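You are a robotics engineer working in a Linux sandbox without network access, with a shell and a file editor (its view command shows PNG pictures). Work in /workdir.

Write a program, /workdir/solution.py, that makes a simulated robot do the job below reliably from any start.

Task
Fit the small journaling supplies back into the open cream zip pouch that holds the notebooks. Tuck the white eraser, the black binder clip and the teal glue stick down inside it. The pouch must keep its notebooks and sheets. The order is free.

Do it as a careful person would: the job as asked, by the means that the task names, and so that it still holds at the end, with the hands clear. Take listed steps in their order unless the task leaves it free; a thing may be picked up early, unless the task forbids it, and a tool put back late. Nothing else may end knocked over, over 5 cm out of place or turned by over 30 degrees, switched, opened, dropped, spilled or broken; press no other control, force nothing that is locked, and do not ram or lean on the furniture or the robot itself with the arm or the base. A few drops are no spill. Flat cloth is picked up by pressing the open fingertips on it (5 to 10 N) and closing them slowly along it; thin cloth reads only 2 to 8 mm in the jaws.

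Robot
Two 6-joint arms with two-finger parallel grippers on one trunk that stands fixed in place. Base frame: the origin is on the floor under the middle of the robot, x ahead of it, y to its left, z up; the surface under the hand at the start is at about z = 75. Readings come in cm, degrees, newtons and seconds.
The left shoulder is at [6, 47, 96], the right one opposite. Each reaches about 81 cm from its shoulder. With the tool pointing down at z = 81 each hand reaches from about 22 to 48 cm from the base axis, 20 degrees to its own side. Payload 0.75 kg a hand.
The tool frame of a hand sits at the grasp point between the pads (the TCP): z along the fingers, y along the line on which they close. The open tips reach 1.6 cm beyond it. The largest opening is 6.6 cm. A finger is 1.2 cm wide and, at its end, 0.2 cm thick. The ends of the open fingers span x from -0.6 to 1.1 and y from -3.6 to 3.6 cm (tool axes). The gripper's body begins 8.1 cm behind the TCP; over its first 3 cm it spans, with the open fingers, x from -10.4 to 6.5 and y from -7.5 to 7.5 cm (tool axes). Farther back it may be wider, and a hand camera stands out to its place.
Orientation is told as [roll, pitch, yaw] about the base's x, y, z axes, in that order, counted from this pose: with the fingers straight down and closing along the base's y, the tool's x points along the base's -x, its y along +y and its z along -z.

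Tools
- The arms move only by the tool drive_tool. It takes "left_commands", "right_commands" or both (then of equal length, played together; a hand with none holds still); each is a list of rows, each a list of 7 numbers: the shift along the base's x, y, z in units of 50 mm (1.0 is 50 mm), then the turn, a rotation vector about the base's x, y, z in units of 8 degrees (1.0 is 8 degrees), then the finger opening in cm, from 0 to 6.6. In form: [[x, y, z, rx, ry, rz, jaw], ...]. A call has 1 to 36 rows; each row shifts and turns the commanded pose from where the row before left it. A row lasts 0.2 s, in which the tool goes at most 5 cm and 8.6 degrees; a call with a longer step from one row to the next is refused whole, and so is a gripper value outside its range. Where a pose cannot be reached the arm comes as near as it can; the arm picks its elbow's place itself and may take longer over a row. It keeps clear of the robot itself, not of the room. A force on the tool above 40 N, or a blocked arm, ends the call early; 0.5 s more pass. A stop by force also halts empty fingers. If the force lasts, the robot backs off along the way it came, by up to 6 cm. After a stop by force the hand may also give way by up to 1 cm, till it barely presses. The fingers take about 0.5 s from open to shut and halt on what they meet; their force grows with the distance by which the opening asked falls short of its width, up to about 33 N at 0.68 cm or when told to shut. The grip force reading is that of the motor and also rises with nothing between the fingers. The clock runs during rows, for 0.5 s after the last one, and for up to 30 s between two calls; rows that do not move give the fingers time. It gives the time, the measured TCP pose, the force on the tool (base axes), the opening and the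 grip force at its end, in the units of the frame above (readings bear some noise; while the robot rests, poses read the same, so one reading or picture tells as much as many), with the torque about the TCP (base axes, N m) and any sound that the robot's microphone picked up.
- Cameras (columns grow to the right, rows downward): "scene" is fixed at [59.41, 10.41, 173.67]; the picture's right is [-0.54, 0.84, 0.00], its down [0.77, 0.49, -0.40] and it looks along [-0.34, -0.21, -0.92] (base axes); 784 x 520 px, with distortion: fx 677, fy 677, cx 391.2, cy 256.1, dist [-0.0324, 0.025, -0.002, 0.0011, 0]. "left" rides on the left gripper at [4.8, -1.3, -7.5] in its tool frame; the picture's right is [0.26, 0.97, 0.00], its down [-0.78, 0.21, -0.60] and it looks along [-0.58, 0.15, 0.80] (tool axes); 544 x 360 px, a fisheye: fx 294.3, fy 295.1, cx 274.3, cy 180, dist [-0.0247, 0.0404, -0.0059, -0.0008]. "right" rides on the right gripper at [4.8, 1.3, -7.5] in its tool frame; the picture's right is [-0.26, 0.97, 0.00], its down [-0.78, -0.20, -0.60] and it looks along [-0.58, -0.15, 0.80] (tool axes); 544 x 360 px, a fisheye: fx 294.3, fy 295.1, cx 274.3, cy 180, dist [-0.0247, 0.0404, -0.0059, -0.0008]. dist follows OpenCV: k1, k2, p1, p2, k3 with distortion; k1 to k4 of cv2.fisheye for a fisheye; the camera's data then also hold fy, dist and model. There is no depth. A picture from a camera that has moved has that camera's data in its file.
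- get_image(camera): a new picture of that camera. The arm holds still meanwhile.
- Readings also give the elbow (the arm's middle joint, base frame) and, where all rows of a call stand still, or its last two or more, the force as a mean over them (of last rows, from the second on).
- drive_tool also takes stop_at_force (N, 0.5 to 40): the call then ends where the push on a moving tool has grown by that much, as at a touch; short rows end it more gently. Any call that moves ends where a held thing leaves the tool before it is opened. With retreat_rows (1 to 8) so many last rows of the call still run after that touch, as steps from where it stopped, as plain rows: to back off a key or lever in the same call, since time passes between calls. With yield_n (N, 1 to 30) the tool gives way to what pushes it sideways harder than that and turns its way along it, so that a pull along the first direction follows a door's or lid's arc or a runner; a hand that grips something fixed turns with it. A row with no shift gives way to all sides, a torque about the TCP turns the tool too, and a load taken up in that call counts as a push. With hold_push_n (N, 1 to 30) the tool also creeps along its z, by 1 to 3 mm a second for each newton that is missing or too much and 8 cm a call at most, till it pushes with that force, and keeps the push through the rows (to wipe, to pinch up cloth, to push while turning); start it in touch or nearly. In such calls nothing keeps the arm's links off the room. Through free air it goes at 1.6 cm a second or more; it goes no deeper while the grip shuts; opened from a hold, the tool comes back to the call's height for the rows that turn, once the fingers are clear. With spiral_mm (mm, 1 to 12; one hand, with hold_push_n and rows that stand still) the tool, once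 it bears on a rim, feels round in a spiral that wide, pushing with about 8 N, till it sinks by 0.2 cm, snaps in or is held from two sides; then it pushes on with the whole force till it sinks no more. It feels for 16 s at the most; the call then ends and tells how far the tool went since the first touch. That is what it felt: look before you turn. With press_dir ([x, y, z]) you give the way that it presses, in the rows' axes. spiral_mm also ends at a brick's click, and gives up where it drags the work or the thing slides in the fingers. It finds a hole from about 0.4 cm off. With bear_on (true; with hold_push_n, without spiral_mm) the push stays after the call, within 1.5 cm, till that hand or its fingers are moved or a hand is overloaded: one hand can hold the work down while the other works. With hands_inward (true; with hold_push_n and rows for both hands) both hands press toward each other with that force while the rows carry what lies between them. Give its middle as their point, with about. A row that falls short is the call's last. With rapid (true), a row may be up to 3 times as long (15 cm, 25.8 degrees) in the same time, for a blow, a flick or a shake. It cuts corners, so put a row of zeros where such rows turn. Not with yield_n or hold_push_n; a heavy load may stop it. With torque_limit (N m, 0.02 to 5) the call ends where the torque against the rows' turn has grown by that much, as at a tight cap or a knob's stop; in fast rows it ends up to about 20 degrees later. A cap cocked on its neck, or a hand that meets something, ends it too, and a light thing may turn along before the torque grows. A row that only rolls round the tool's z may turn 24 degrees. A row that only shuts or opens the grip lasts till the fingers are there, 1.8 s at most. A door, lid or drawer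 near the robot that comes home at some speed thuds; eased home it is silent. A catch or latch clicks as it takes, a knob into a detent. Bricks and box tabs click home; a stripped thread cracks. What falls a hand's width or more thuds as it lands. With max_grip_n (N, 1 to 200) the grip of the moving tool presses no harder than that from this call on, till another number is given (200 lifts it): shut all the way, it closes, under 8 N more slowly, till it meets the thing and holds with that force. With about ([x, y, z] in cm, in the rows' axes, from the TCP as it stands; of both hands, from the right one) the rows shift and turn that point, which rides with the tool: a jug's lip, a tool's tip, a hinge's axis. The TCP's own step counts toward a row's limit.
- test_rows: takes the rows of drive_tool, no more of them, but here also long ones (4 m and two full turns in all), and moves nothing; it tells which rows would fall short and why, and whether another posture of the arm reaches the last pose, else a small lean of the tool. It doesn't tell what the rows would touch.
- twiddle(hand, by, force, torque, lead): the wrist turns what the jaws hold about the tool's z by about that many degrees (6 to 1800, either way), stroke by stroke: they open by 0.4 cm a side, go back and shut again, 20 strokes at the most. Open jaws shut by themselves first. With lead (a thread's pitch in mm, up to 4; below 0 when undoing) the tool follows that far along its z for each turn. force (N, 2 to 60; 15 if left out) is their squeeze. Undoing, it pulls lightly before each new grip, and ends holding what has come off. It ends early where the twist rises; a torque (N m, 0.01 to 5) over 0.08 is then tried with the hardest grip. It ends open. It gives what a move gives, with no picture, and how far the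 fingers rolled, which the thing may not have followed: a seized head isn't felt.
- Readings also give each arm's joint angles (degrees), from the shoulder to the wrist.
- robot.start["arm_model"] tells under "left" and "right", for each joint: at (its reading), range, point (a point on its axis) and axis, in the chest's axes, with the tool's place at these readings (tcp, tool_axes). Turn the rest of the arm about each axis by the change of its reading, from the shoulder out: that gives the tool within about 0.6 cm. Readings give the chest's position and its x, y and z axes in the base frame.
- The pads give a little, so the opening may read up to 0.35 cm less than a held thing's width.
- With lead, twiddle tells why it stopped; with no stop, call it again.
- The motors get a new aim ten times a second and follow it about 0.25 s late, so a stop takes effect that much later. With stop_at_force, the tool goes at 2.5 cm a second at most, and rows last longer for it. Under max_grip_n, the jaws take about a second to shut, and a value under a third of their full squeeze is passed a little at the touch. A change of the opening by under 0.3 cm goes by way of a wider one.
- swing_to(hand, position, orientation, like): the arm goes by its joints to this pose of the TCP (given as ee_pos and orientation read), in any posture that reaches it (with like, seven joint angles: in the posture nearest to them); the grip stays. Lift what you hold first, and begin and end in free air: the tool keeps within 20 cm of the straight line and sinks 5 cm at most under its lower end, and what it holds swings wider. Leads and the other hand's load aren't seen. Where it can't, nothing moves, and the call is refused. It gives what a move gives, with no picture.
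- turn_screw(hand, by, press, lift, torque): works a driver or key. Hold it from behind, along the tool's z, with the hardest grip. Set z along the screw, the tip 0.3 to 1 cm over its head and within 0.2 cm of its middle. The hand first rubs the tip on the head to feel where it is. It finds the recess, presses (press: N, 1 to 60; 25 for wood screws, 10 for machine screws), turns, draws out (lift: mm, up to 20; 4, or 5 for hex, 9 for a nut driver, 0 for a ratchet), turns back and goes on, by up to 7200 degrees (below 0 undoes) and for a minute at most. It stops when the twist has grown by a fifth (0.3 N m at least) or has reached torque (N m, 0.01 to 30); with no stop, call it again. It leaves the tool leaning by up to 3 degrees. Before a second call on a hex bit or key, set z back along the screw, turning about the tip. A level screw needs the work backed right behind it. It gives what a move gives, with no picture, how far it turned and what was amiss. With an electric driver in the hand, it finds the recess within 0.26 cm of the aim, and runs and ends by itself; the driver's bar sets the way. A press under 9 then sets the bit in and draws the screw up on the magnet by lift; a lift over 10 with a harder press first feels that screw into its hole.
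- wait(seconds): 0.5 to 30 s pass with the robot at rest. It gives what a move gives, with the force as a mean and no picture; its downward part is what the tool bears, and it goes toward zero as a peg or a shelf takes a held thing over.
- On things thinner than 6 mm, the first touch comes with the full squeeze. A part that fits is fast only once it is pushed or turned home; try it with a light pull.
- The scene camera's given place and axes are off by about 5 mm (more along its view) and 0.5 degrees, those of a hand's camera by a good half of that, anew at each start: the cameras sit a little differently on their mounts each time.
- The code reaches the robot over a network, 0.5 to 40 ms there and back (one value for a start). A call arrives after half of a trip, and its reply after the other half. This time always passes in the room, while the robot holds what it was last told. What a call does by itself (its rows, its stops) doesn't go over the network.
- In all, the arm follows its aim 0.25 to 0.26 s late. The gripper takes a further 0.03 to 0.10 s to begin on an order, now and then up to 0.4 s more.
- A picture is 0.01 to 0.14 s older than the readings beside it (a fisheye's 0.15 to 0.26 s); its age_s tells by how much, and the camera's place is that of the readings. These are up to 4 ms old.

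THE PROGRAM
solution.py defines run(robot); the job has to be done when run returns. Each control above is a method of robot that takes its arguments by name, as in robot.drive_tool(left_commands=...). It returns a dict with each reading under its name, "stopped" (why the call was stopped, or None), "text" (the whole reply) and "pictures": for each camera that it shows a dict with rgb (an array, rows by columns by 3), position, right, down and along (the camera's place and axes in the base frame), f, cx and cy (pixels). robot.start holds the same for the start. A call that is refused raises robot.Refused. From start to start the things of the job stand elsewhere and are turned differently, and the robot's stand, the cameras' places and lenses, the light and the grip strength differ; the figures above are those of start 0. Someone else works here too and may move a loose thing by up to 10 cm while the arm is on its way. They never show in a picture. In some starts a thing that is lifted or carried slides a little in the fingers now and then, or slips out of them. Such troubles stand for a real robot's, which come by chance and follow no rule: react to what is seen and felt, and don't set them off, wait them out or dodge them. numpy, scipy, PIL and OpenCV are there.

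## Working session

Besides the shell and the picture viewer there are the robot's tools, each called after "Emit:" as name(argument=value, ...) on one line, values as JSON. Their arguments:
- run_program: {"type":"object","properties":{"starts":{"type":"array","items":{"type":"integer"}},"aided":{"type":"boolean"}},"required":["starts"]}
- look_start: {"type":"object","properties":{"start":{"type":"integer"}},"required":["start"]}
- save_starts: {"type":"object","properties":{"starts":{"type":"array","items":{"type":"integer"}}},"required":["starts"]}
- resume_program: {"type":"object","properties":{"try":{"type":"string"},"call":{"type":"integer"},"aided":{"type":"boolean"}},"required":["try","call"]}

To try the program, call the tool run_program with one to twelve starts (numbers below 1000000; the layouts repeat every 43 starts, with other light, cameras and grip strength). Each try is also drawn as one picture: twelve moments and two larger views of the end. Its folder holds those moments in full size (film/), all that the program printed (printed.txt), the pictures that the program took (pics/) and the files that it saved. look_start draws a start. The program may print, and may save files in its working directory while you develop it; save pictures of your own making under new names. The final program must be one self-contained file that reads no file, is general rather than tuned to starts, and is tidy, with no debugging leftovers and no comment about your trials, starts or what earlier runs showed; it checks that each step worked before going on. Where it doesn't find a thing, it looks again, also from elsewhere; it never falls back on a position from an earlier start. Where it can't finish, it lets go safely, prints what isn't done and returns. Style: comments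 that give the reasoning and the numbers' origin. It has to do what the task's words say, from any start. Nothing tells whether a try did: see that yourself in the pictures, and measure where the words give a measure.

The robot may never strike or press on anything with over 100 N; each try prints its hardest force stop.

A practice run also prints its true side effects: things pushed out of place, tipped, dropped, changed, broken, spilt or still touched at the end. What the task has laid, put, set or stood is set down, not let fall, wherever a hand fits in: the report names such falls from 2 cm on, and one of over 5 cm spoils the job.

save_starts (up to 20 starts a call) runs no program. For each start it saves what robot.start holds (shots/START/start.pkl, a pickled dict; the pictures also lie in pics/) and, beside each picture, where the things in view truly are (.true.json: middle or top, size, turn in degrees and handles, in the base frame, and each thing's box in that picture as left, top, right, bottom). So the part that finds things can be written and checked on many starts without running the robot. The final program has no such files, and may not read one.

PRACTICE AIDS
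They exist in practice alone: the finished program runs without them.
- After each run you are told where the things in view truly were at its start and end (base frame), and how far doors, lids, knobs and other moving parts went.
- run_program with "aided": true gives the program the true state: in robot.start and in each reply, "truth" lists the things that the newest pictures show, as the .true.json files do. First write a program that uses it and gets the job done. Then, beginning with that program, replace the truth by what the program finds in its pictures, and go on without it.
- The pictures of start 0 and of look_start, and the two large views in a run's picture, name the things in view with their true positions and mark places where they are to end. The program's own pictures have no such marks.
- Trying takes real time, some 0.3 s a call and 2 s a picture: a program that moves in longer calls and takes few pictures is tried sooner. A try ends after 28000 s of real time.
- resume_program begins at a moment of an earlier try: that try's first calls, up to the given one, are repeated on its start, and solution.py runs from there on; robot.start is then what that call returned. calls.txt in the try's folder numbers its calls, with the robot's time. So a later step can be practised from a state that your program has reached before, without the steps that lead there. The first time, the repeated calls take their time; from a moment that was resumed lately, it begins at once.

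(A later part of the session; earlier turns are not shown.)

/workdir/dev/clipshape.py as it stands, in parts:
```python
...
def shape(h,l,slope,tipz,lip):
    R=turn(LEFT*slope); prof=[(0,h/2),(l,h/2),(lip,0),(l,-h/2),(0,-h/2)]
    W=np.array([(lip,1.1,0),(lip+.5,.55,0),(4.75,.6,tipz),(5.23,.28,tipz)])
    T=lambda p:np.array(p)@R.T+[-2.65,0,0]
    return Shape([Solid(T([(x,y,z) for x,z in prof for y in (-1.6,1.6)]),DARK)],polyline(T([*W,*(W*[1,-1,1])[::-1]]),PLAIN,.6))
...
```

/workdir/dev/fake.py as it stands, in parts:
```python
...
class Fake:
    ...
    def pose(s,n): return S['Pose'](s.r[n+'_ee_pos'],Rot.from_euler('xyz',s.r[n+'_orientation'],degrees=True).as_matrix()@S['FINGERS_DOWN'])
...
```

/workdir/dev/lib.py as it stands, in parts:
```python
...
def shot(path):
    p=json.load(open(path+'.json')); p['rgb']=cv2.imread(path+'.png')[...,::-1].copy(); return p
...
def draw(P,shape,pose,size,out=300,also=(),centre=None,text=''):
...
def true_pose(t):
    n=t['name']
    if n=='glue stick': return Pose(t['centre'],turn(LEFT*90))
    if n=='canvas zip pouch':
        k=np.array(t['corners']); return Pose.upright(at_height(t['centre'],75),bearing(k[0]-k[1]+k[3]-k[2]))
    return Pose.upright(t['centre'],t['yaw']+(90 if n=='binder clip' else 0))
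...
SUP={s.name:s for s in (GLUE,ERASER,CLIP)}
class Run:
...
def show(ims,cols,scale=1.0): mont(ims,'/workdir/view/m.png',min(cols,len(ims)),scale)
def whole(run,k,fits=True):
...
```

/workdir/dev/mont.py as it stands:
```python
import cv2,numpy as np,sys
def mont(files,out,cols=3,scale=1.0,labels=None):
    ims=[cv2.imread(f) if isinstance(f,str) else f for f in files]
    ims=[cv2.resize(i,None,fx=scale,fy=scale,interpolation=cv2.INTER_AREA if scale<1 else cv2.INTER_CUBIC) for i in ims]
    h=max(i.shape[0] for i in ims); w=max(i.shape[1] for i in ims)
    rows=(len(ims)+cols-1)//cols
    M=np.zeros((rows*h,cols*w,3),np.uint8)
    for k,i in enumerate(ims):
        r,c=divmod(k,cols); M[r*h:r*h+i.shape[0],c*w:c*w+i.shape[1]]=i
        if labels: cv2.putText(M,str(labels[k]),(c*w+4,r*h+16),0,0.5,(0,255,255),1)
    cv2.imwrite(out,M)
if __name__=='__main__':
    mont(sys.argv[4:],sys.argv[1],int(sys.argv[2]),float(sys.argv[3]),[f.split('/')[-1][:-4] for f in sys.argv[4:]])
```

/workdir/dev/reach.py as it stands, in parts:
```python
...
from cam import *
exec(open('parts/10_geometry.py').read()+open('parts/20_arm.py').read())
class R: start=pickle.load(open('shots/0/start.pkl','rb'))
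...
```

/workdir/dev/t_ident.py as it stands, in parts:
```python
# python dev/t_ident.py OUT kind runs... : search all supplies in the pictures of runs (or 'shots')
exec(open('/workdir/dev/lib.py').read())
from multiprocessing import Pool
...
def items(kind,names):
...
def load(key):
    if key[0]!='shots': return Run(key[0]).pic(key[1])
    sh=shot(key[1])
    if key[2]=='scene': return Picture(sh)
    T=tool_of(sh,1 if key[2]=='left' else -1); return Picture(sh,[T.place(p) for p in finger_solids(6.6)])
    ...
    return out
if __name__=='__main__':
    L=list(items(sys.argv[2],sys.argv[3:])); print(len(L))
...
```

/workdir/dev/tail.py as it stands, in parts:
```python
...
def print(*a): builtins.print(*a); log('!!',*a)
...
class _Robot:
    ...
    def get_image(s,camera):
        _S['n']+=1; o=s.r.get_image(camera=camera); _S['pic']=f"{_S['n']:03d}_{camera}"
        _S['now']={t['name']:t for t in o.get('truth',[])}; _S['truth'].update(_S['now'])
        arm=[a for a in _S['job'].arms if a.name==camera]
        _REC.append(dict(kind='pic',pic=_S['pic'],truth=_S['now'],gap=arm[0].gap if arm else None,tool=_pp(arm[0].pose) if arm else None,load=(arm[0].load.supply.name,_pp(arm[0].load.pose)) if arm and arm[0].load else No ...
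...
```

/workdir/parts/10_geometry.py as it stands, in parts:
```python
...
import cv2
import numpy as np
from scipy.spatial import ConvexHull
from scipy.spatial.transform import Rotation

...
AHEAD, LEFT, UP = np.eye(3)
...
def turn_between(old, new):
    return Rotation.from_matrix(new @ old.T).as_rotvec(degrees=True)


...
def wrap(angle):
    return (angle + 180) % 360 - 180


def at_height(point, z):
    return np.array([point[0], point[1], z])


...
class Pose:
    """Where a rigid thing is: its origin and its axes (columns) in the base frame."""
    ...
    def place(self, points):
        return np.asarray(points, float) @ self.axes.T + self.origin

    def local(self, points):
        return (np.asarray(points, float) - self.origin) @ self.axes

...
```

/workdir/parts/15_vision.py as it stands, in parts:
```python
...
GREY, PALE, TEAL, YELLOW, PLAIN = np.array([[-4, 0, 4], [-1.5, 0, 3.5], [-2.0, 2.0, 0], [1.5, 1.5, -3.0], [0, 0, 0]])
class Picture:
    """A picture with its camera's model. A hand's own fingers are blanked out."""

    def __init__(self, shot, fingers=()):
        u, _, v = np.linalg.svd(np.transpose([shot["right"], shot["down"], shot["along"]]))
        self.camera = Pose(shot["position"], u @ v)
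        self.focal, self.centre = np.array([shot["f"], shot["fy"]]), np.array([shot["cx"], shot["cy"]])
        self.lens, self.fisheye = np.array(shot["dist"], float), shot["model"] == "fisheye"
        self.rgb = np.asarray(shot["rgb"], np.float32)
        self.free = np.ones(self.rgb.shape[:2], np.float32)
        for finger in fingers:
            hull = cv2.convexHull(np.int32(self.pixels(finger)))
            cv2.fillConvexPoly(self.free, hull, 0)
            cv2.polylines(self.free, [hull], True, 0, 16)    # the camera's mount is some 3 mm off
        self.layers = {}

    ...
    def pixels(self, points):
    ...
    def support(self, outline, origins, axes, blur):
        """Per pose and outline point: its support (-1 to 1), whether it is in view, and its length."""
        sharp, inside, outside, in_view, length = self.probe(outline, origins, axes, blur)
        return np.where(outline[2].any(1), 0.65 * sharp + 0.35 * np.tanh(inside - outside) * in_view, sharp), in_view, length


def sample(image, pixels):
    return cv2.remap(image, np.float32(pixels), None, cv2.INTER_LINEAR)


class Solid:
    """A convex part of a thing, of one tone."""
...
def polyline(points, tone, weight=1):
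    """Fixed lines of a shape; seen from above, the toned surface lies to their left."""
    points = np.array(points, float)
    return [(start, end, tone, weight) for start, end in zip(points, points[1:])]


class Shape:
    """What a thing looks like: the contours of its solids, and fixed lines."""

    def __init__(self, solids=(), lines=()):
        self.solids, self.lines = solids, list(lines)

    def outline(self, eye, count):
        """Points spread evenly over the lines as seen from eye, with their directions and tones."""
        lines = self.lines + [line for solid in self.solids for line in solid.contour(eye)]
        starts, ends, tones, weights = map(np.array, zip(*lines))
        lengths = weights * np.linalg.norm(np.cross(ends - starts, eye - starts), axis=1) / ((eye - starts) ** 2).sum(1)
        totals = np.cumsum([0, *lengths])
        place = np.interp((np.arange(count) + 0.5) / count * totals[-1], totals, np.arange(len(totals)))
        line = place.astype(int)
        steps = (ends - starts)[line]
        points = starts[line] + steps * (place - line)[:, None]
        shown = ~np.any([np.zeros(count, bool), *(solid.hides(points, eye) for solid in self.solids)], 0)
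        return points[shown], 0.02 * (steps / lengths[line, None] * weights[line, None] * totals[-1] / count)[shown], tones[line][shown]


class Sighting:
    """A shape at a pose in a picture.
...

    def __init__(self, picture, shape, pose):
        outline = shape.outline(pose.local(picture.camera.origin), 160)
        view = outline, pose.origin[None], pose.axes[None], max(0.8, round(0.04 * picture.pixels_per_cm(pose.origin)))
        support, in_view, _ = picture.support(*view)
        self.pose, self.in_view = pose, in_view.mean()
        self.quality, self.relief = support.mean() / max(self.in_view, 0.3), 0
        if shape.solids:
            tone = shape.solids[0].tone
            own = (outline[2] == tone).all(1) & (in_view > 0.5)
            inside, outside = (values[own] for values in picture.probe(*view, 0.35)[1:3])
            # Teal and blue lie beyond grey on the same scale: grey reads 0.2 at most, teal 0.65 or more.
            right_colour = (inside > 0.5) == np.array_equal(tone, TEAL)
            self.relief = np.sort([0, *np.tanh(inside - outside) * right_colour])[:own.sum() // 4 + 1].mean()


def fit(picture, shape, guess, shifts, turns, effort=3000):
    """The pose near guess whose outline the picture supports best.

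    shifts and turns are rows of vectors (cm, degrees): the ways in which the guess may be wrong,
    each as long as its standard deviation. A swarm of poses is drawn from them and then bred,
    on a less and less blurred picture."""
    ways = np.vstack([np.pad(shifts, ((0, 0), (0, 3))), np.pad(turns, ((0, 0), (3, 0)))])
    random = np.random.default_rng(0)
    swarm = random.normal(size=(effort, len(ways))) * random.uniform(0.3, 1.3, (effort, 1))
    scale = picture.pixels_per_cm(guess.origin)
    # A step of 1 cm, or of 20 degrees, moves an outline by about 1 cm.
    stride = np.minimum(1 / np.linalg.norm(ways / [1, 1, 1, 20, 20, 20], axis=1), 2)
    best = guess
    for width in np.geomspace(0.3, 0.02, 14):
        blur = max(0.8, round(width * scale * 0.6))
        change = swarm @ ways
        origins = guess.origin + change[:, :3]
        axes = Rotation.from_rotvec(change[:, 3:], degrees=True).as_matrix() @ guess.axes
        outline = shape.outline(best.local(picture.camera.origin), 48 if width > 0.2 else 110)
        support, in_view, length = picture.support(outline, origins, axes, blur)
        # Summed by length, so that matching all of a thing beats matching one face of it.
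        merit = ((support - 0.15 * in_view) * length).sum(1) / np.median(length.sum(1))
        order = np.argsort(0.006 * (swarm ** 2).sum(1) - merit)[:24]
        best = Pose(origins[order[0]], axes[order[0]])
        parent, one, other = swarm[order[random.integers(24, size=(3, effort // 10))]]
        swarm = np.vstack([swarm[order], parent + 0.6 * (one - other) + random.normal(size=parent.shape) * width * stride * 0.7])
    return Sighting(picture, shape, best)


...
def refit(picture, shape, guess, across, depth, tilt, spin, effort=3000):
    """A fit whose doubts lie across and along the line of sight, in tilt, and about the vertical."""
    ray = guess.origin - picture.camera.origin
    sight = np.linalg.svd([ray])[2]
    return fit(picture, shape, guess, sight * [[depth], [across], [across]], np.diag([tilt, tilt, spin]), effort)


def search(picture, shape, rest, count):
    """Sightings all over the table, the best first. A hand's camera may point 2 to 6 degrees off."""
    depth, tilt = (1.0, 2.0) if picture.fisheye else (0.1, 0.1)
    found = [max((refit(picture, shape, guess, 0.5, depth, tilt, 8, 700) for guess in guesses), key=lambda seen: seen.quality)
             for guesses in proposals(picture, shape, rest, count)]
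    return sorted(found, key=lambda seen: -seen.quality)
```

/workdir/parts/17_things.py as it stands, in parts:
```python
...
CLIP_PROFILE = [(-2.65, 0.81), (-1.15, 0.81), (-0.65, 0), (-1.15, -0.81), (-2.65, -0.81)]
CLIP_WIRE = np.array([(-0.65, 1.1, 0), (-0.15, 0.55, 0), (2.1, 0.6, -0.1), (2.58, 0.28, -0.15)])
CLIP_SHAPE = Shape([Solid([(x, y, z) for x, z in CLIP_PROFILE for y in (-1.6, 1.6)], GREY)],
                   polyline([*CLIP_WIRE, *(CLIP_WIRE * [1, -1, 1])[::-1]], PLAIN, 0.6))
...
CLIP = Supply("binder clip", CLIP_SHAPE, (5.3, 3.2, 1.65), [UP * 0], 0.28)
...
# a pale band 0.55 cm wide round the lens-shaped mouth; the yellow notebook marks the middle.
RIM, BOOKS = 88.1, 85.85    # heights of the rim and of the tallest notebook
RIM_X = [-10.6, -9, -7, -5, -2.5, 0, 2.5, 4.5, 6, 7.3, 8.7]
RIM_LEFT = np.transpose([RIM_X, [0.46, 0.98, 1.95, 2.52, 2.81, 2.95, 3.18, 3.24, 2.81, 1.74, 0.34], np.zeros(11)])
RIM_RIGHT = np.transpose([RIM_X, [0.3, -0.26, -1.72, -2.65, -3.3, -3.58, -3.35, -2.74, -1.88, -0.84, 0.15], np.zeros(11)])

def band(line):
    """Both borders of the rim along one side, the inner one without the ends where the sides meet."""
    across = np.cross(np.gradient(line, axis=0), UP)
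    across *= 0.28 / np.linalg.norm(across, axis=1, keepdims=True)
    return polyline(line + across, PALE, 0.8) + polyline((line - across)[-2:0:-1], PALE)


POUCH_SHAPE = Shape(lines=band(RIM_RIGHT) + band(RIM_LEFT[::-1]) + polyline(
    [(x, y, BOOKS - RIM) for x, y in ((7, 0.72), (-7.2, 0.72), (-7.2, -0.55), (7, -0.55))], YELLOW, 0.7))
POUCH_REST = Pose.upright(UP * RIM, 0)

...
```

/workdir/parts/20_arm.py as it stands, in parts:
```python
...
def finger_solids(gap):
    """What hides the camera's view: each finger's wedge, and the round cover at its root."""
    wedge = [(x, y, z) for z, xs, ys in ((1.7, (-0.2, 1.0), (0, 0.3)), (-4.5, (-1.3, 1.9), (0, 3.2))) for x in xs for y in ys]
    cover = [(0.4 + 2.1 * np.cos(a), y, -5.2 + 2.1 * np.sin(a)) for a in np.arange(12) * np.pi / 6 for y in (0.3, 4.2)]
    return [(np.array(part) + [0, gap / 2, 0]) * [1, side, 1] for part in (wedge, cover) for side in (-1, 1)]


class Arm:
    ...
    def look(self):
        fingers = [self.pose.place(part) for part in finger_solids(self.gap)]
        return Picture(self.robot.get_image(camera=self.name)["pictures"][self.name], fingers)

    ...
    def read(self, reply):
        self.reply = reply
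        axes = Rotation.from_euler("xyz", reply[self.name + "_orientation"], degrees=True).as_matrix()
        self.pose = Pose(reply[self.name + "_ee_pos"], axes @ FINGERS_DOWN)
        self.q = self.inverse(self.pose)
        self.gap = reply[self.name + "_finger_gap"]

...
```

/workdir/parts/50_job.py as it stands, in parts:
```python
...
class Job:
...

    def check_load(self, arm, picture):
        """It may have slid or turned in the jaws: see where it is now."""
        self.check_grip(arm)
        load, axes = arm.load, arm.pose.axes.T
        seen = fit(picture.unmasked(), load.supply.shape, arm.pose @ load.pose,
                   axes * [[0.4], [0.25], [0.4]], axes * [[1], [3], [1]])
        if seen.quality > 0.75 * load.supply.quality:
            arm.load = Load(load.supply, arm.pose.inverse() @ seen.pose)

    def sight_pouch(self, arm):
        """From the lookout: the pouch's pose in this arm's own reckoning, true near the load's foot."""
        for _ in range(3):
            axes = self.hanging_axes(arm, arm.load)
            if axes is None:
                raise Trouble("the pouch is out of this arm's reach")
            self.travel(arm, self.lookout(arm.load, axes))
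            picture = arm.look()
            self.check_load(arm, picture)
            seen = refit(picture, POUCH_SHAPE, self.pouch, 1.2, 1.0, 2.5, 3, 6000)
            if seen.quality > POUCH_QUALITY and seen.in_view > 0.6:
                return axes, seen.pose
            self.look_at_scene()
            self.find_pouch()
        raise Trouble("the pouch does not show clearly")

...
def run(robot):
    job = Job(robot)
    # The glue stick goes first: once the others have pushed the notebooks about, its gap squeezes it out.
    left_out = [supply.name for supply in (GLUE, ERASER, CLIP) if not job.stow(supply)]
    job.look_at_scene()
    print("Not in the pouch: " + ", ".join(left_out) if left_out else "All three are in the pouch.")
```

View /workdir/view/m.png

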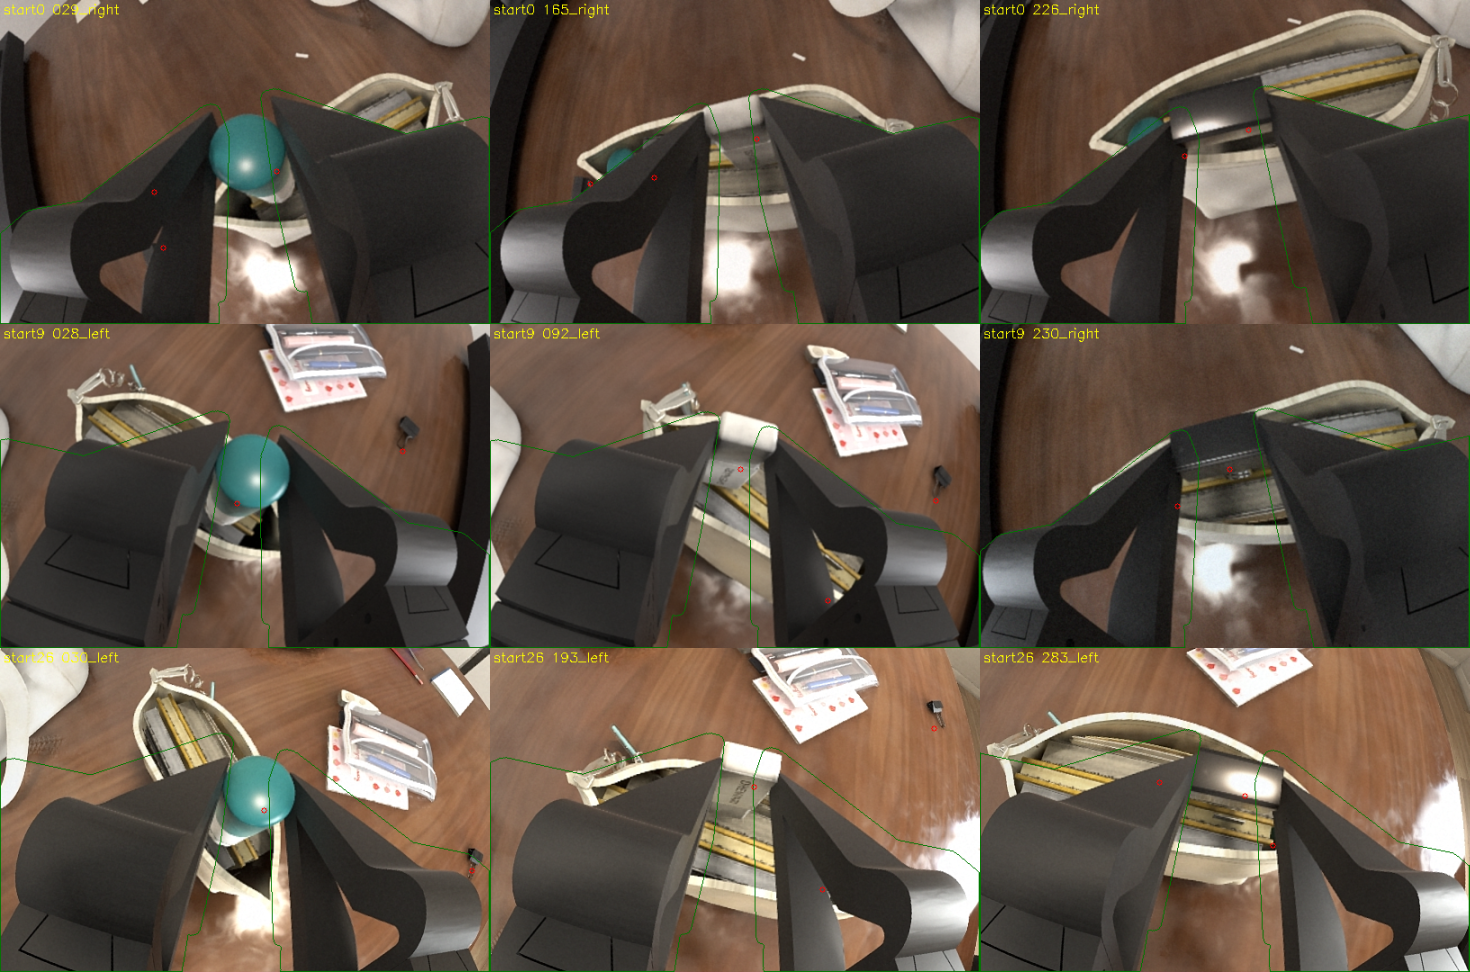

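```bash
cd /workdir && cp -r parts parts_020 && python - <<'E'
import re
p='parts/15_vision.py'; s=open(p).read()
s=s.replace('''    """A picture with its camera's model. A hand's own fingers are blanked out."""

    def __init__(self, shot, fingers=()):''','''    """A picture with its camera's model. A hand's own fingers and load are blanked out."""

    def __init__(self, shot, blanks=()):''').replace('''        for finger in fingers:
            hull = cv2.convexHull(np.int32(self.pixels(finger)))''','''        for corners in blanks:
            hull = cv2.convexHull(np.int32(self.pixels(corners)))''')
s=s.replace('''    """What a thing looks like: the contours of its solids, and fixed lines."""

    def __init__(self, solids=(), lines=()):
        self.solids, self.lines = solids, list(lines)
''','''    """What a thing looks like: the contours of its solids, and fixed lines.

    bends are the ways in which a soft thing yields: functions that tell how far each point moves."""

    def __init__(self, solids=(), lines=(), bends=()):
        self.solids, self.lines, self.bends = solids, list(lines), bends

    def bent(self, outline, amounts):
        points, steps, tones = outline
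        return points + sum(amount[:, None, None] * bend(points) for amount, bend in zip(amounts.T, self.bends)), steps, tones
''')
s=s.replace('''    def __init__(self, picture, shape, pose):
        outline = shape.outline(pose.local(picture.camera.origin), 160)
''','''    def __init__(self, picture, shape, pose, amounts):
        outline = shape.bent(shape.outline(pose.local(picture.camera.origin), 160), amounts[None])
''').replace("self.pose, self.in_view = pose, in_view.mean()","self.pose, self.in_view, self.amounts = pose, in_view.mean(), amounts")
s=s.replace('''    ways = np.vstack([np.pad(shifts, ((0, 0), (0, 3))), np.pad(turns, ((0, 0), (3, 0)))])
''','''    ways = block_diag(shifts, turns, np.eye(len(shape.bends)))
''').replace('''    # A step of 1 cm, or of 20 degrees, moves an outline by about 1 cm.
    stride = np.minimum(1 / np.linalg.norm(ways / [1, 1, 1, 20, 20, 20], axis=1), 2)
''','''    # A step of 1 cm, of 20 degrees or of 2 bends moves an outline by about 1 cm.
    stride = np.minimum(1 / np.linalg.norm(ways / np.repeat([1, 20, 2], [3, 3, len(shape.bends)]), axis=1), 2)
''').replace("Rotation.from_rotvec(change[:, 3:], degrees=True)","Rotation.from_rotvec(change[:, 3:6], degrees=True)")
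s=s.replace("picture.support(outline, origins, axes, blur)\n        # Summed","picture.support(shape.bent(outline, change[:, 6:]), origins, axes, blur)\n        # Summed")
s=s.replace("return Sighting(picture, shape, best)","return Sighting(picture, shape, best, change[order[0], 6:])")
open(p,'w').write(s)
p='parts/10_geometry.py'; s=open(p).read()
s=s.replace("import numpy as np\n","import numpy as np\nfrom scipy.linalg import block_diag\n")
open(p,'w').write(s)
p='parts/17_things.py'; s=open(p).read()
s=s.replace("RIM, BOOKS = 88.1, 85.85","RIM, BOOKS = 87.5, 85.85")
s=s.replace('''[0.46, 0.98, 1.95, 2.52, 2.81, 2.95, 3.18, 3.24, 2.81, 1.74, 0.34]''','''[0.46, 0.99, 1.97, 2.54, 2.83, 2.97, 3.19, 3.26, 2.86, 1.84, 0.42]''').replace('''[0.3, -0.26, -1.72, -2.65, -3.3, -3.58, -3.35, -2.74, -1.88, -0.84, 0.15]''','''[0.3, -0.27, -1.73, -2.66, -3.31, -3.6, -3.38, -2.78, -1.94, -0.91, 0.12]''')
s=s.replace('''POUCH_SHAPE = Shape(lines=band(RIM_RIGHT) + band(RIM_LEFT[::-1]) + polyline(
    [(x, y, BOOKS - RIM) for x, y in ((7, 0.72), (-7.2, 0.72), (-7.2, -0.55), (7, -0.55))], YELLOW, 0.7))
''','''def bulge(middle, side, shift):
    """The canvas gives way round this x, on one side (1 left, -1 right) or on both (0)."""
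    def bend(points):
        x, y, z = points.T
        return np.outer(np.exp(-((x - middle) / 4.5) ** 2) * (z > -1) * (side * (y - 0.3) >= 0), shift)
    return bend


POUCH_SHAPE = Shape(
    lines=band(RIM_RIGHT) + band(RIM_LEFT[::-1]) + polyline(
        [(x, y, BOOKS - RIM) for x, y in ((7, 0.72), (-7.2, 0.72), (-7.2, -0.55), (7, -0.55))], YELLOW, 0.7),
    bends=[bulge(-3.5, 1, 0.5 * LEFT), bulge(-3.5, -1, 0.6 * LEFT), bulge(2.5, 1, 0.3 * LEFT), bulge(2.5, -1, 0.4 * LEFT),
           bulge(-11, 0, 0.4 * AHEAD), bulge(-11, 0, 0.3 * LEFT)])
''')
open(p,'w').write(s)
p='parts/20_arm.py'; s=open(p).read()
s=s.replace('''        fingers = [self.pose.place(part) for part in finger_solids(self.gap)]
        return Picture(self.robot.get_image(camera=self.name)["pictures"][self.name], fingers)''','''        parts = finger_solids(self.gap) + ([self.load.corners] if self.load else [])
        return Picture(self.robot.get_image(camera=self.name)["pictures"][self.name], map(self.pose.place, parts))''')
open(p,'w').write(s)
E
cat > dev/t_look.py <<'E'
exec(open('/workdir/dev/lib.py').read())
from multiprocessing import Pool
cv2.setNumThreads(1)
def cases():
    out=[]
    for d in sorted(glob.glob('/workdir/runs/0*/rec.pkl')):
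        n=d.split('/')[-2]
        try: run=Run(n)
        except Exception as e: continue
        first=next((p['truth']['canvas zip pouch'] for p in run.pics.values() if 'canvas zip pouch' in p['truth']),None)
        for i,r in enumerate(run.fits):
            p=run.pics.get(r['pic'])
            if r['who']=='sight_pouch' and p and p.get('load') and p['load'][0] in p['truth'] and 'canvas zip pouch' in p['truth']:
                cl=[f for f in run.fits if f['pic']==r['pic'] and f['who']=='check_load']
                out.append((n,r['pic'],r['guess'],cl[0]['pose'] if cl else None,first))
    return out
def work(c,how=None):
    n,k,guess,cl,first=c; run=Run(n); p=run.pics[k]; T=Pose(*p['tool']); sup=SUP[p['load'][0]]
    L=Pose(*cl) if cl else T@Pose(*p['load'][1])
    P=Picture(shot(p['path']),[T.place(x) for x in finger_solids(p['gap'])]+[L.place(sup.corners)])
    TP=true_pose(first); moved=np.linalg.norm((np.array(p['truth']['canvas zip pouch']['centre'])-first['centre'])[:2])
    g=Pose(at_height(TP.origin,RIM),TP.axes)
    seen=eval(how or HOW); tc=TP.local(p['truth'][sup.name]['centre'])+UP*75; bc=seen.pose.local(L.origin)+UP*RIM
    im=draw(P,POUCH_SHAPE,seen.pose,30,out=280,text=f'{n} {k}') 
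    im=np.uint8(P.rgb[...,::-1]).copy(); pts=POUCH_SHAPE.bent(POUCH_SHAPE.outline(seen.pose.local(P.camera.origin),160),seen.amounts[None])[0].reshape(-1,3)
    for u in P.pixels(seen.pose.place(pts)): cv2.circle(im,tuple(np.int32(u*16)),12,(0,255,0),-1,cv2.LINE_AA,4)
    im=im[:190,60:480]; cv2.putText(im,f'{n} {k}',(3,185),0,.45,(0,255,255))
    return dict(n=n,k=k,name=sup.name,err=bc-tc,q=seen.quality,v=seen.in_view,am=seen.amounts,moved=moved,im=im,d=g.local(seen.pose.origin),w=turn_between(g.axes,seen.pose.axes)@g.axes)
if __name__=='__main__':
    HOW=sys.argv[1]; C=cases()
    with Pool(2) as p: R=[r for r in p.map(work,C) if r['moved']<1]
    if len(sys.argv)>2:
        for r in R: print(r['n'],r['k'],r['name'][:2],f"q{r['q']:.2f} v{r['v']:.2f}",r['err'].round(1),r['am'].round(1),r['d'].round(1),r['w'].round())
    E=np.array([r['err'] for r in R]); print(len(R),'mean',E.mean(0).round(2),'sd',E.std(0).round(2),'mad',np.median(abs(E-np.median(E,0)),0).round(2),'q',np.mean([r['q'] for r in R]).round(3))
    show([r['im'] for r in R][-24:],4,0.85)
E
OMP_NUM_THREADS=1 python dev/t_look.py "refit(P, POUCH_SHAPE, g, 1.2, 1.0, 2.5, 3, 8000)" v
```

```text
020_start0 021_right gl q0.65 v0.69 [0.2 0.3 0.4] [0.2 0.3 0.4 0.3 0.2 0.6] [-0.8 -0.3 -0.4] [-1. -1.  1.]
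020_start0 155_right er q0.60 v0.60 [-0.1  0.3 -0.2] [-1.1 -0.1 -0.8  0.9 -0.6  0.6] [-0.6 -0.4 -0.5] [-1.  0.  2.]
020_start0 209_right bi q0.59 v0.70 [ 0.2  0.8 -0.3] [-1.  -0.1 -0.9  0.3 -0.8  0. ] [-1.1 -0.2 -0.6] [ 0. -1.  2.]
020_start26 022_left gl q0.63 v0.54 [-0.3  0.3  1. ] [-0.1 -0.4  0.1 -0.6 -0.3  0.2] [ 0.5  1.4 -1.3] [-0.  2.  4.]
020_start26 185_left er q0.58 v0.59 [ 0.1  1.3 -0.1] [-0.2  1.2 -1.1  0.6 -0.2 -0.6] [1.2 0.2 0.8] [3. 1. 6.]
020_start26 265_left bi q0.63 v0.98 [ 0.7  0.3 -1.5] [-1.2 -0.7 -0.9 -1.2  0.4 -0.8] [0.5 0.3 1.5] [2. 1. 2.]
020_start5 061_right gl q0.64 v0.68 [ 0.1 -1.2 -0.2] [ 0.3  0.1  0.7 -0.2  0.1 -0.2] [0.3 0.5 2.2] [ 1. -1.  1.]
020_start9 019_left gl q0.71 v0.72 [-0.1  0.1 -0.1] [-0.1 -0.4 -0.3 -1.  -0.1 -0.1] [ 0.9 -0.1  1.2] [-1. -0.  2.]
020_start9 080_left er q0.54 v0.71 [-0.1 -0.2 -1. ] [-0.9  0.6 -1.   0.4 -0.6 -0.1] [1.1 0.6 1.3] [1. 0. 2.]
020_start9 214_right bi q0.58 v0.97 [ 0.   0.3 -0.1] [-0.5  0.4  0.5  0.4 -0.9 -0. ] [ 0.1 -0.2  0.4] [-0.  2. -2.]
10 mean [ 0.08  0.25 -0.21] sd [0.26 0.61 0.64] mad [0.15 0.14 0.12] q 0.615
```

View /workdir/view/m.png

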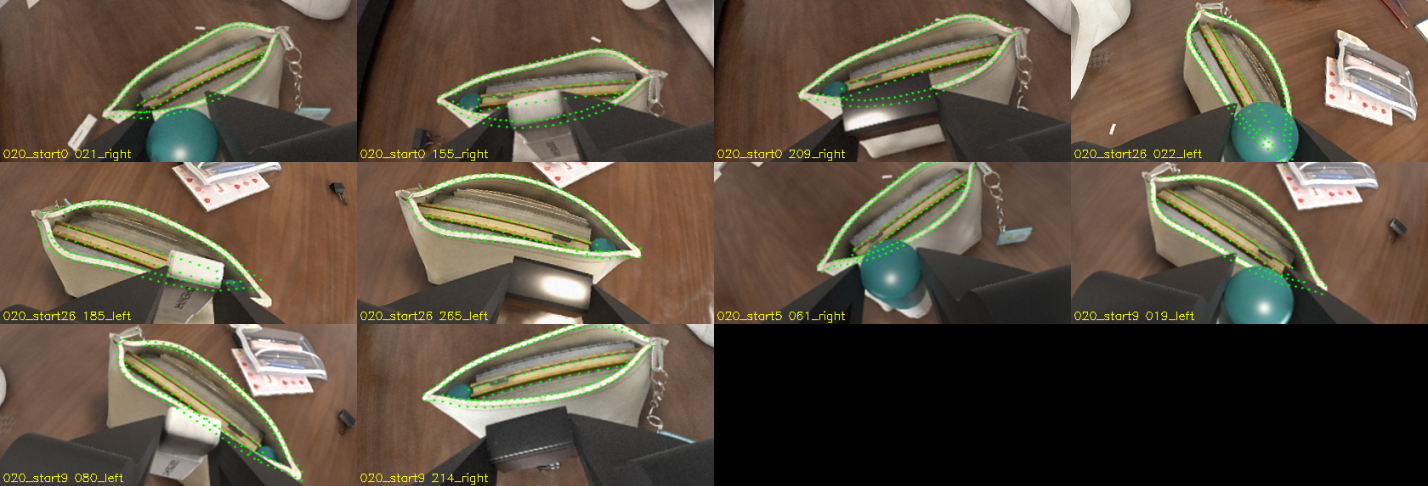

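```bash
cd /workdir && python - <<'E'
exec(open('/workdir/dev/lib.py').read())
import collections
for d in sorted(glob.glob('/workdir/runs/0*/rec.pkl')):
    n=d.split('/')[-2]
    R=pickle.load(open(d,'rb'))
    print(n,collections.Counter(r.get('who') for r in R if r['kind']=='fit' and 'pouch' in r['name']), sorted(next(r for r in R if r['kind']=='pic')))
E
```

```text
019_start0 Counter({'sight_pouch': 1}) ['gap', 'kind', 'pic', 'tool', 'truth']
019_start3 Counter({'sight_pouch': 2}) ['gap', 'kind', 'pic', 'tool', 'truth']
020_start0 Counter({'sight_pouch': 3}) ['gap', 'kind', 'load', 'pic', 'pouch', 'tool', 'truth']
020_start26 Counter({'sight_pouch': 3}) ['gap', 'kind', 'load', 'pic', 'pouch', 'tool', 'truth']
020_start5 Counter({'sight_pouch': 1}) ['gap', 'kind', 'load', 'pic', 'pouch', 'tool', 'truth']
020_start9 Counter({'sight_pouch': 3}) ['gap', 'kind', 'load', 'pic', 'pouch', 'tool', 'truth']
```

```bash
cd /workdir && cat >> dev/t_look.py <<'E'
E
python - <<'E'
s=open('/workdir/dev/t_look.py').read()
s=s.replace("def work(","""def score(x): return (x.quality-0.15)*x.in_view
def multi(P,g,n,eff,a=(1.2,1.0,2.5,3)):
    best=None
    for i in range(n):
        x=refit(P,POUCH_SHAPE,g,*a,eff+10*i)
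        if best is None or score(x)>score(best): best=x
    return best
def twice(P,g,eff):
    x=refit(P,POUCH_SHAPE,g,1.2,1.0,2.5,3,eff); y=refit(P,POUCH_SHAPE,x.pose,0.4,0.7,2,2,eff); return max(x,y,key=score)
def work(""",1).replace("q=seen.quality,","q=seen.quality,s=score(seen),").replace("'q',np.mean([r['q'] for r in R]).round(3))","'s',np.round([r['s'] for r in R],2))")
open('/workdir/dev/t_look.py','w').write(s)
E
for h in "multi(P,g,1,8000)" "multi(P,g,1,30000)" "multi(P,g,4,8000)" "twice(P,g,8000)" "multi(P,g,8,4000)"; do echo "$h"; ( time OMP_NUM_THREADS=1 python dev/t_look.py "$h" ) 2>&1 | grep -v '^$\|user\|sys'; done
```

```text
multi(P,g,1,8000)
10 mean [ 0.08  0.25 -0.21] sd [0.26 0.61 0.64] mad [0.15 0.14 0.12] s [0.34 0.27 0.31 0.26 0.25 0.47 0.34 0.4  0.28 0.41]
real	0m4.765s
multi(P,g,1,30000)
10 mean [ 0.14  0.34 -0.33] sd [0.41 0.61 0.48] mad [0.22 0.18 0.26] s [0.34 0.28 0.3  0.25 0.26 0.49 0.34 0.4  0.31 0.41]
real	0m12.723s
multi(P,g,4,8000)
10 mean [-0.01  0.35 -0.19] sd [0.36 0.61 0.62] mad [0.23 0.17 0.34] s [0.34 0.28 0.31 0.26 0.26 0.48 0.34 0.4  0.31 0.42]
real	0m10.586s
twice(P,g,8000)
10 mean [ 0.13  0.24 -0.38] sd [0.25 0.67 0.69] mad [0.1  0.21 0.36] s [0.34 0.28 0.31 0.26 0.26 0.47 0.34 0.4  0.29 0.41]
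real	0m5.921s
multi(P,g,8,4000)
10 mean [-0.03  0.28 -0.19] sd [0.44 0.71 0.64] mad [0.31 0.17 0.28] s [0.34 0.28 0.31 0.26 0.27 0.47 0.34 0.4  0.31 0.42]
real	0m12.217s
```

```bash
cd /workdir && cat > dev/t_clip.py <<'E'
exec(open('/workdir/dev/t_ident.py').read().split("def work")[0])
def shape(t): return Shape([Solid([(x, y, z) for x, z in CLIP_PROFILE for y in (-1.6, 1.6)], np.array(t))],polyline([*CLIP_WIRE, *(CLIP_WIRE * [1, -1, 1])[::-1]], PLAIN, 0.6))
TONES=eval(sys.argv[1])
def work(a):
    key,T=a; P=load(key); out=[]; t=T.get('binder clip')
    for i,tone in enumerate(TONES):
        for x in search(P,shape(tone),CLIP.rests[0],4):
            d=np.linalg.norm((x.pose.origin-t['centre'])[:2]) if t else 99
            ok=d<(4 if P.fisheye else 2) and abs(wrap(x.pose.heading-t['yaw']-90))<25
            out.append(dict(key=key,i=i,pose=(x.pose.origin,x.pose.axes),q=x.quality,r=x.relief,v=x.in_view,d=d,ok=ok))
    vis=False
    if t:
        u=P.pixels(true_pose(t).place(CLIP.corners)); vis=sample(P.free,u[None]).min()>0.5 and np.linalg.norm(t['centre']-P.camera.origin)<(36 if P.fisheye else 200)
    return key,vis,out
if __name__=='__main__':
    L=list(items(sys.argv[2],sys.argv[3:])); print(len(L))
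    with Pool(2) as p: R=p.map(work,L)
    pickle.dump(R,open('/tmp/clip.pkl','wb'))
    for i,tone in enumerate(TONES):
        tr=[max([(x['q']+x['r']/2,x['q'],x['r']) for x in o if x['i']==i and x['ok']],default=(0,0,0)) for k,v,o in R if v]
        fa=[max([(x['q']+x['r']/2,x['q'],x['r']) for x in o if x['i']==i and x['d']>4.5 and x['v']>.85],default=(0,0,0)) for k,v,o in R]
        tr=np.array(tr); fa=np.array(fa)
        top=np.mean([max([x for x in o if x['i']==i],key=lambda x:x['q']+x['r']/2)['ok'] for k,v,o in R if v])
        print(tone,len(tr),'top',round(top,2),'true s',np.percentile(tr[:,0],[5,15,30,50]).round(2),'q',np.percentile(tr[:,1],[10,30,50]).round(2),'r',np.percentile(tr[:,2],[10,30,50]).round(2),'| false s',np.percentile(fa[:,0],[50,90,97,100]).round(2),'q',np.percentile(fa[:,1],[50,90,100]).round(2),'r',np.percentile(fa[:,2],[50,90,100]).round(2))
E
time OMP_NUM_THREADS=1 python dev/t_clip.py "[(-4,0,4),(-4.5,-.5,3.5),(-4,-1,2),(-2.5,-1,0.5)]" hand 019_start0 019_start3 020_start0 020_start5 020_start9 020_start26
```

```text
171
(-4, 0, 4) 26 top 0.92 true s [0.06 0.46 0.57 0.68] q [0.3  0.36 0.39] r [0.01 0.41 0.59] | false s [0.27 0.45 0.53 0.61] q [0.25 0.36 0.49] r [0.   0.2  0.48]
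(-4.5, -0.5, 3.5) 26 top 1.0 true s [0.66 0.69 0.79 0.82] q [0.36 0.41 0.42] r [0.65 0.73 0.79] | false s [0.23 0.4  0.76 0.95] q [0.23 0.3  0.48] r [0.02 0.29 0.95]
(-4, -1, 2) 26 top 0.88 true s [0.07 0.53 0.67 0.78] q [0.32 0.4  0.42] r [0.09 0.52 0.72] | false s [0.3  0.45 0.52 0.79] q [0.26 0.32 0.44] r [0.1  0.3  0.73]
(-2.5, -1, 0.5) 26 top 0.65 true s [0.   0.   0.23 0.62] q [0.   0.18 0.39] r [0.   0.04 0.44] | false s [0.31 0.44 0.51 0.76] q [0.26 0.32 0.42] r [0.09 0.3  0.77]
real	4m38.140s
user	7m39.931s
sys	0m1.605s
```

```bash
cd /workdir && cat > /tmp/v.py <<'E'
exec(open('/workdir/dev/t_ident.py').read().split("def work")[0])
R=pickle.load(open('/tmp/clip.pkl','rb'))
F=sorted([x for k,v,o in R for x in o if x['i']==1 and x['d']>4.5 and x['v']>.85],key=lambda x:-x['q']-x['r']/2)[:12]
show([draw(load(x['key']),CLIP_SHAPE,Pose(*x['pose']),14,out=220,text=f"{x['key'][0][4:]} {x['q']:.2f}/{x['r']:.2f} d{x['d']:.0f}") for x in F],6)
E
python /tmp/v.py; git status 2>/dev/null | head -1; grep -n "bends\|RIM, BOOKS" parts/*.py | head -20
```

```text
parts/15_vision.py:125:    bends are the ways in which a soft thing yields: functions that tell how far each point moves."""
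parts/15_vision.py:127:    def __init__(self, solids=(), lines=(), bends=()):
parts/15_vision.py:128:        self.solids, self.lines, self.bends = solids, list(lines), bends
parts/15_vision.py:132:        return points + sum(amount[:, None, None] * bend(points) for amount, bend in zip(amounts.T, self.bends)), steps, tones
parts/15_vision.py:175:    ways = block_diag(shifts, turns, np.eye(len(shape.bends)))
parts/15_vision.py:179:    # A step of 1 cm, of 20 degrees or of 2 bends moves an outline by about 1 cm.
parts/15_vision.py:180:    stride = np.minimum(1 / np.linalg.norm(ways / np.repeat([1, 20, 2], [3, 3, len(shape.bends)]), axis=1), 2)
parts/17_things.py:45:RIM, BOOKS = 87.5, 85.85    # heights of the rim and of the tallest notebook
parts/17_things.py:69:    bends=[bulge(-3.5, 1, 0.5 * LEFT), bulge(-3.5, -1, 0.6 * LEFT), bulge(2.5, 1, 0.3 * LEFT), bulge(2.5, -1, 0.4 * LEFT),
```

View /workdir/view/m.png

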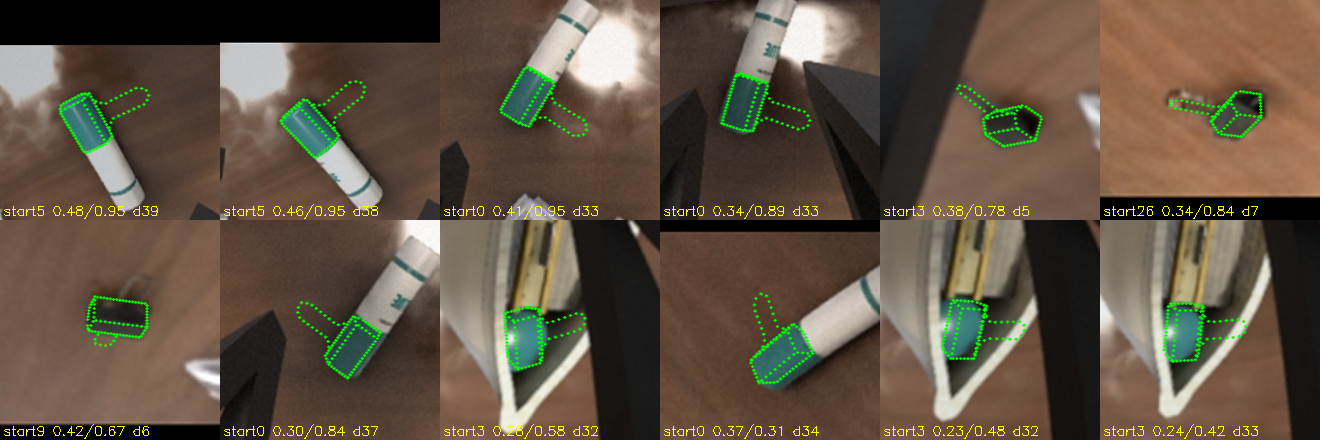

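```bash
cd /workdir && OMP_NUM_THREADS=1 python -c "
exec(open('/workdir/dev/lib.py').read())
ims=[]
for n in ('020_start0','020_start9','020_start26','020_start5'):
    run=Run(n); ks=list(run.pics)
    for a,b in zip(ks,ks[1:]):
        if run.pics[a]['load'] and not run.pics[b]['load'] and 'scene' not in b: ims.append(whole(run,b)[:300,40:500])
print(len(ims))
show(ims[:9],3,1.0)
"
```

```text
10
```

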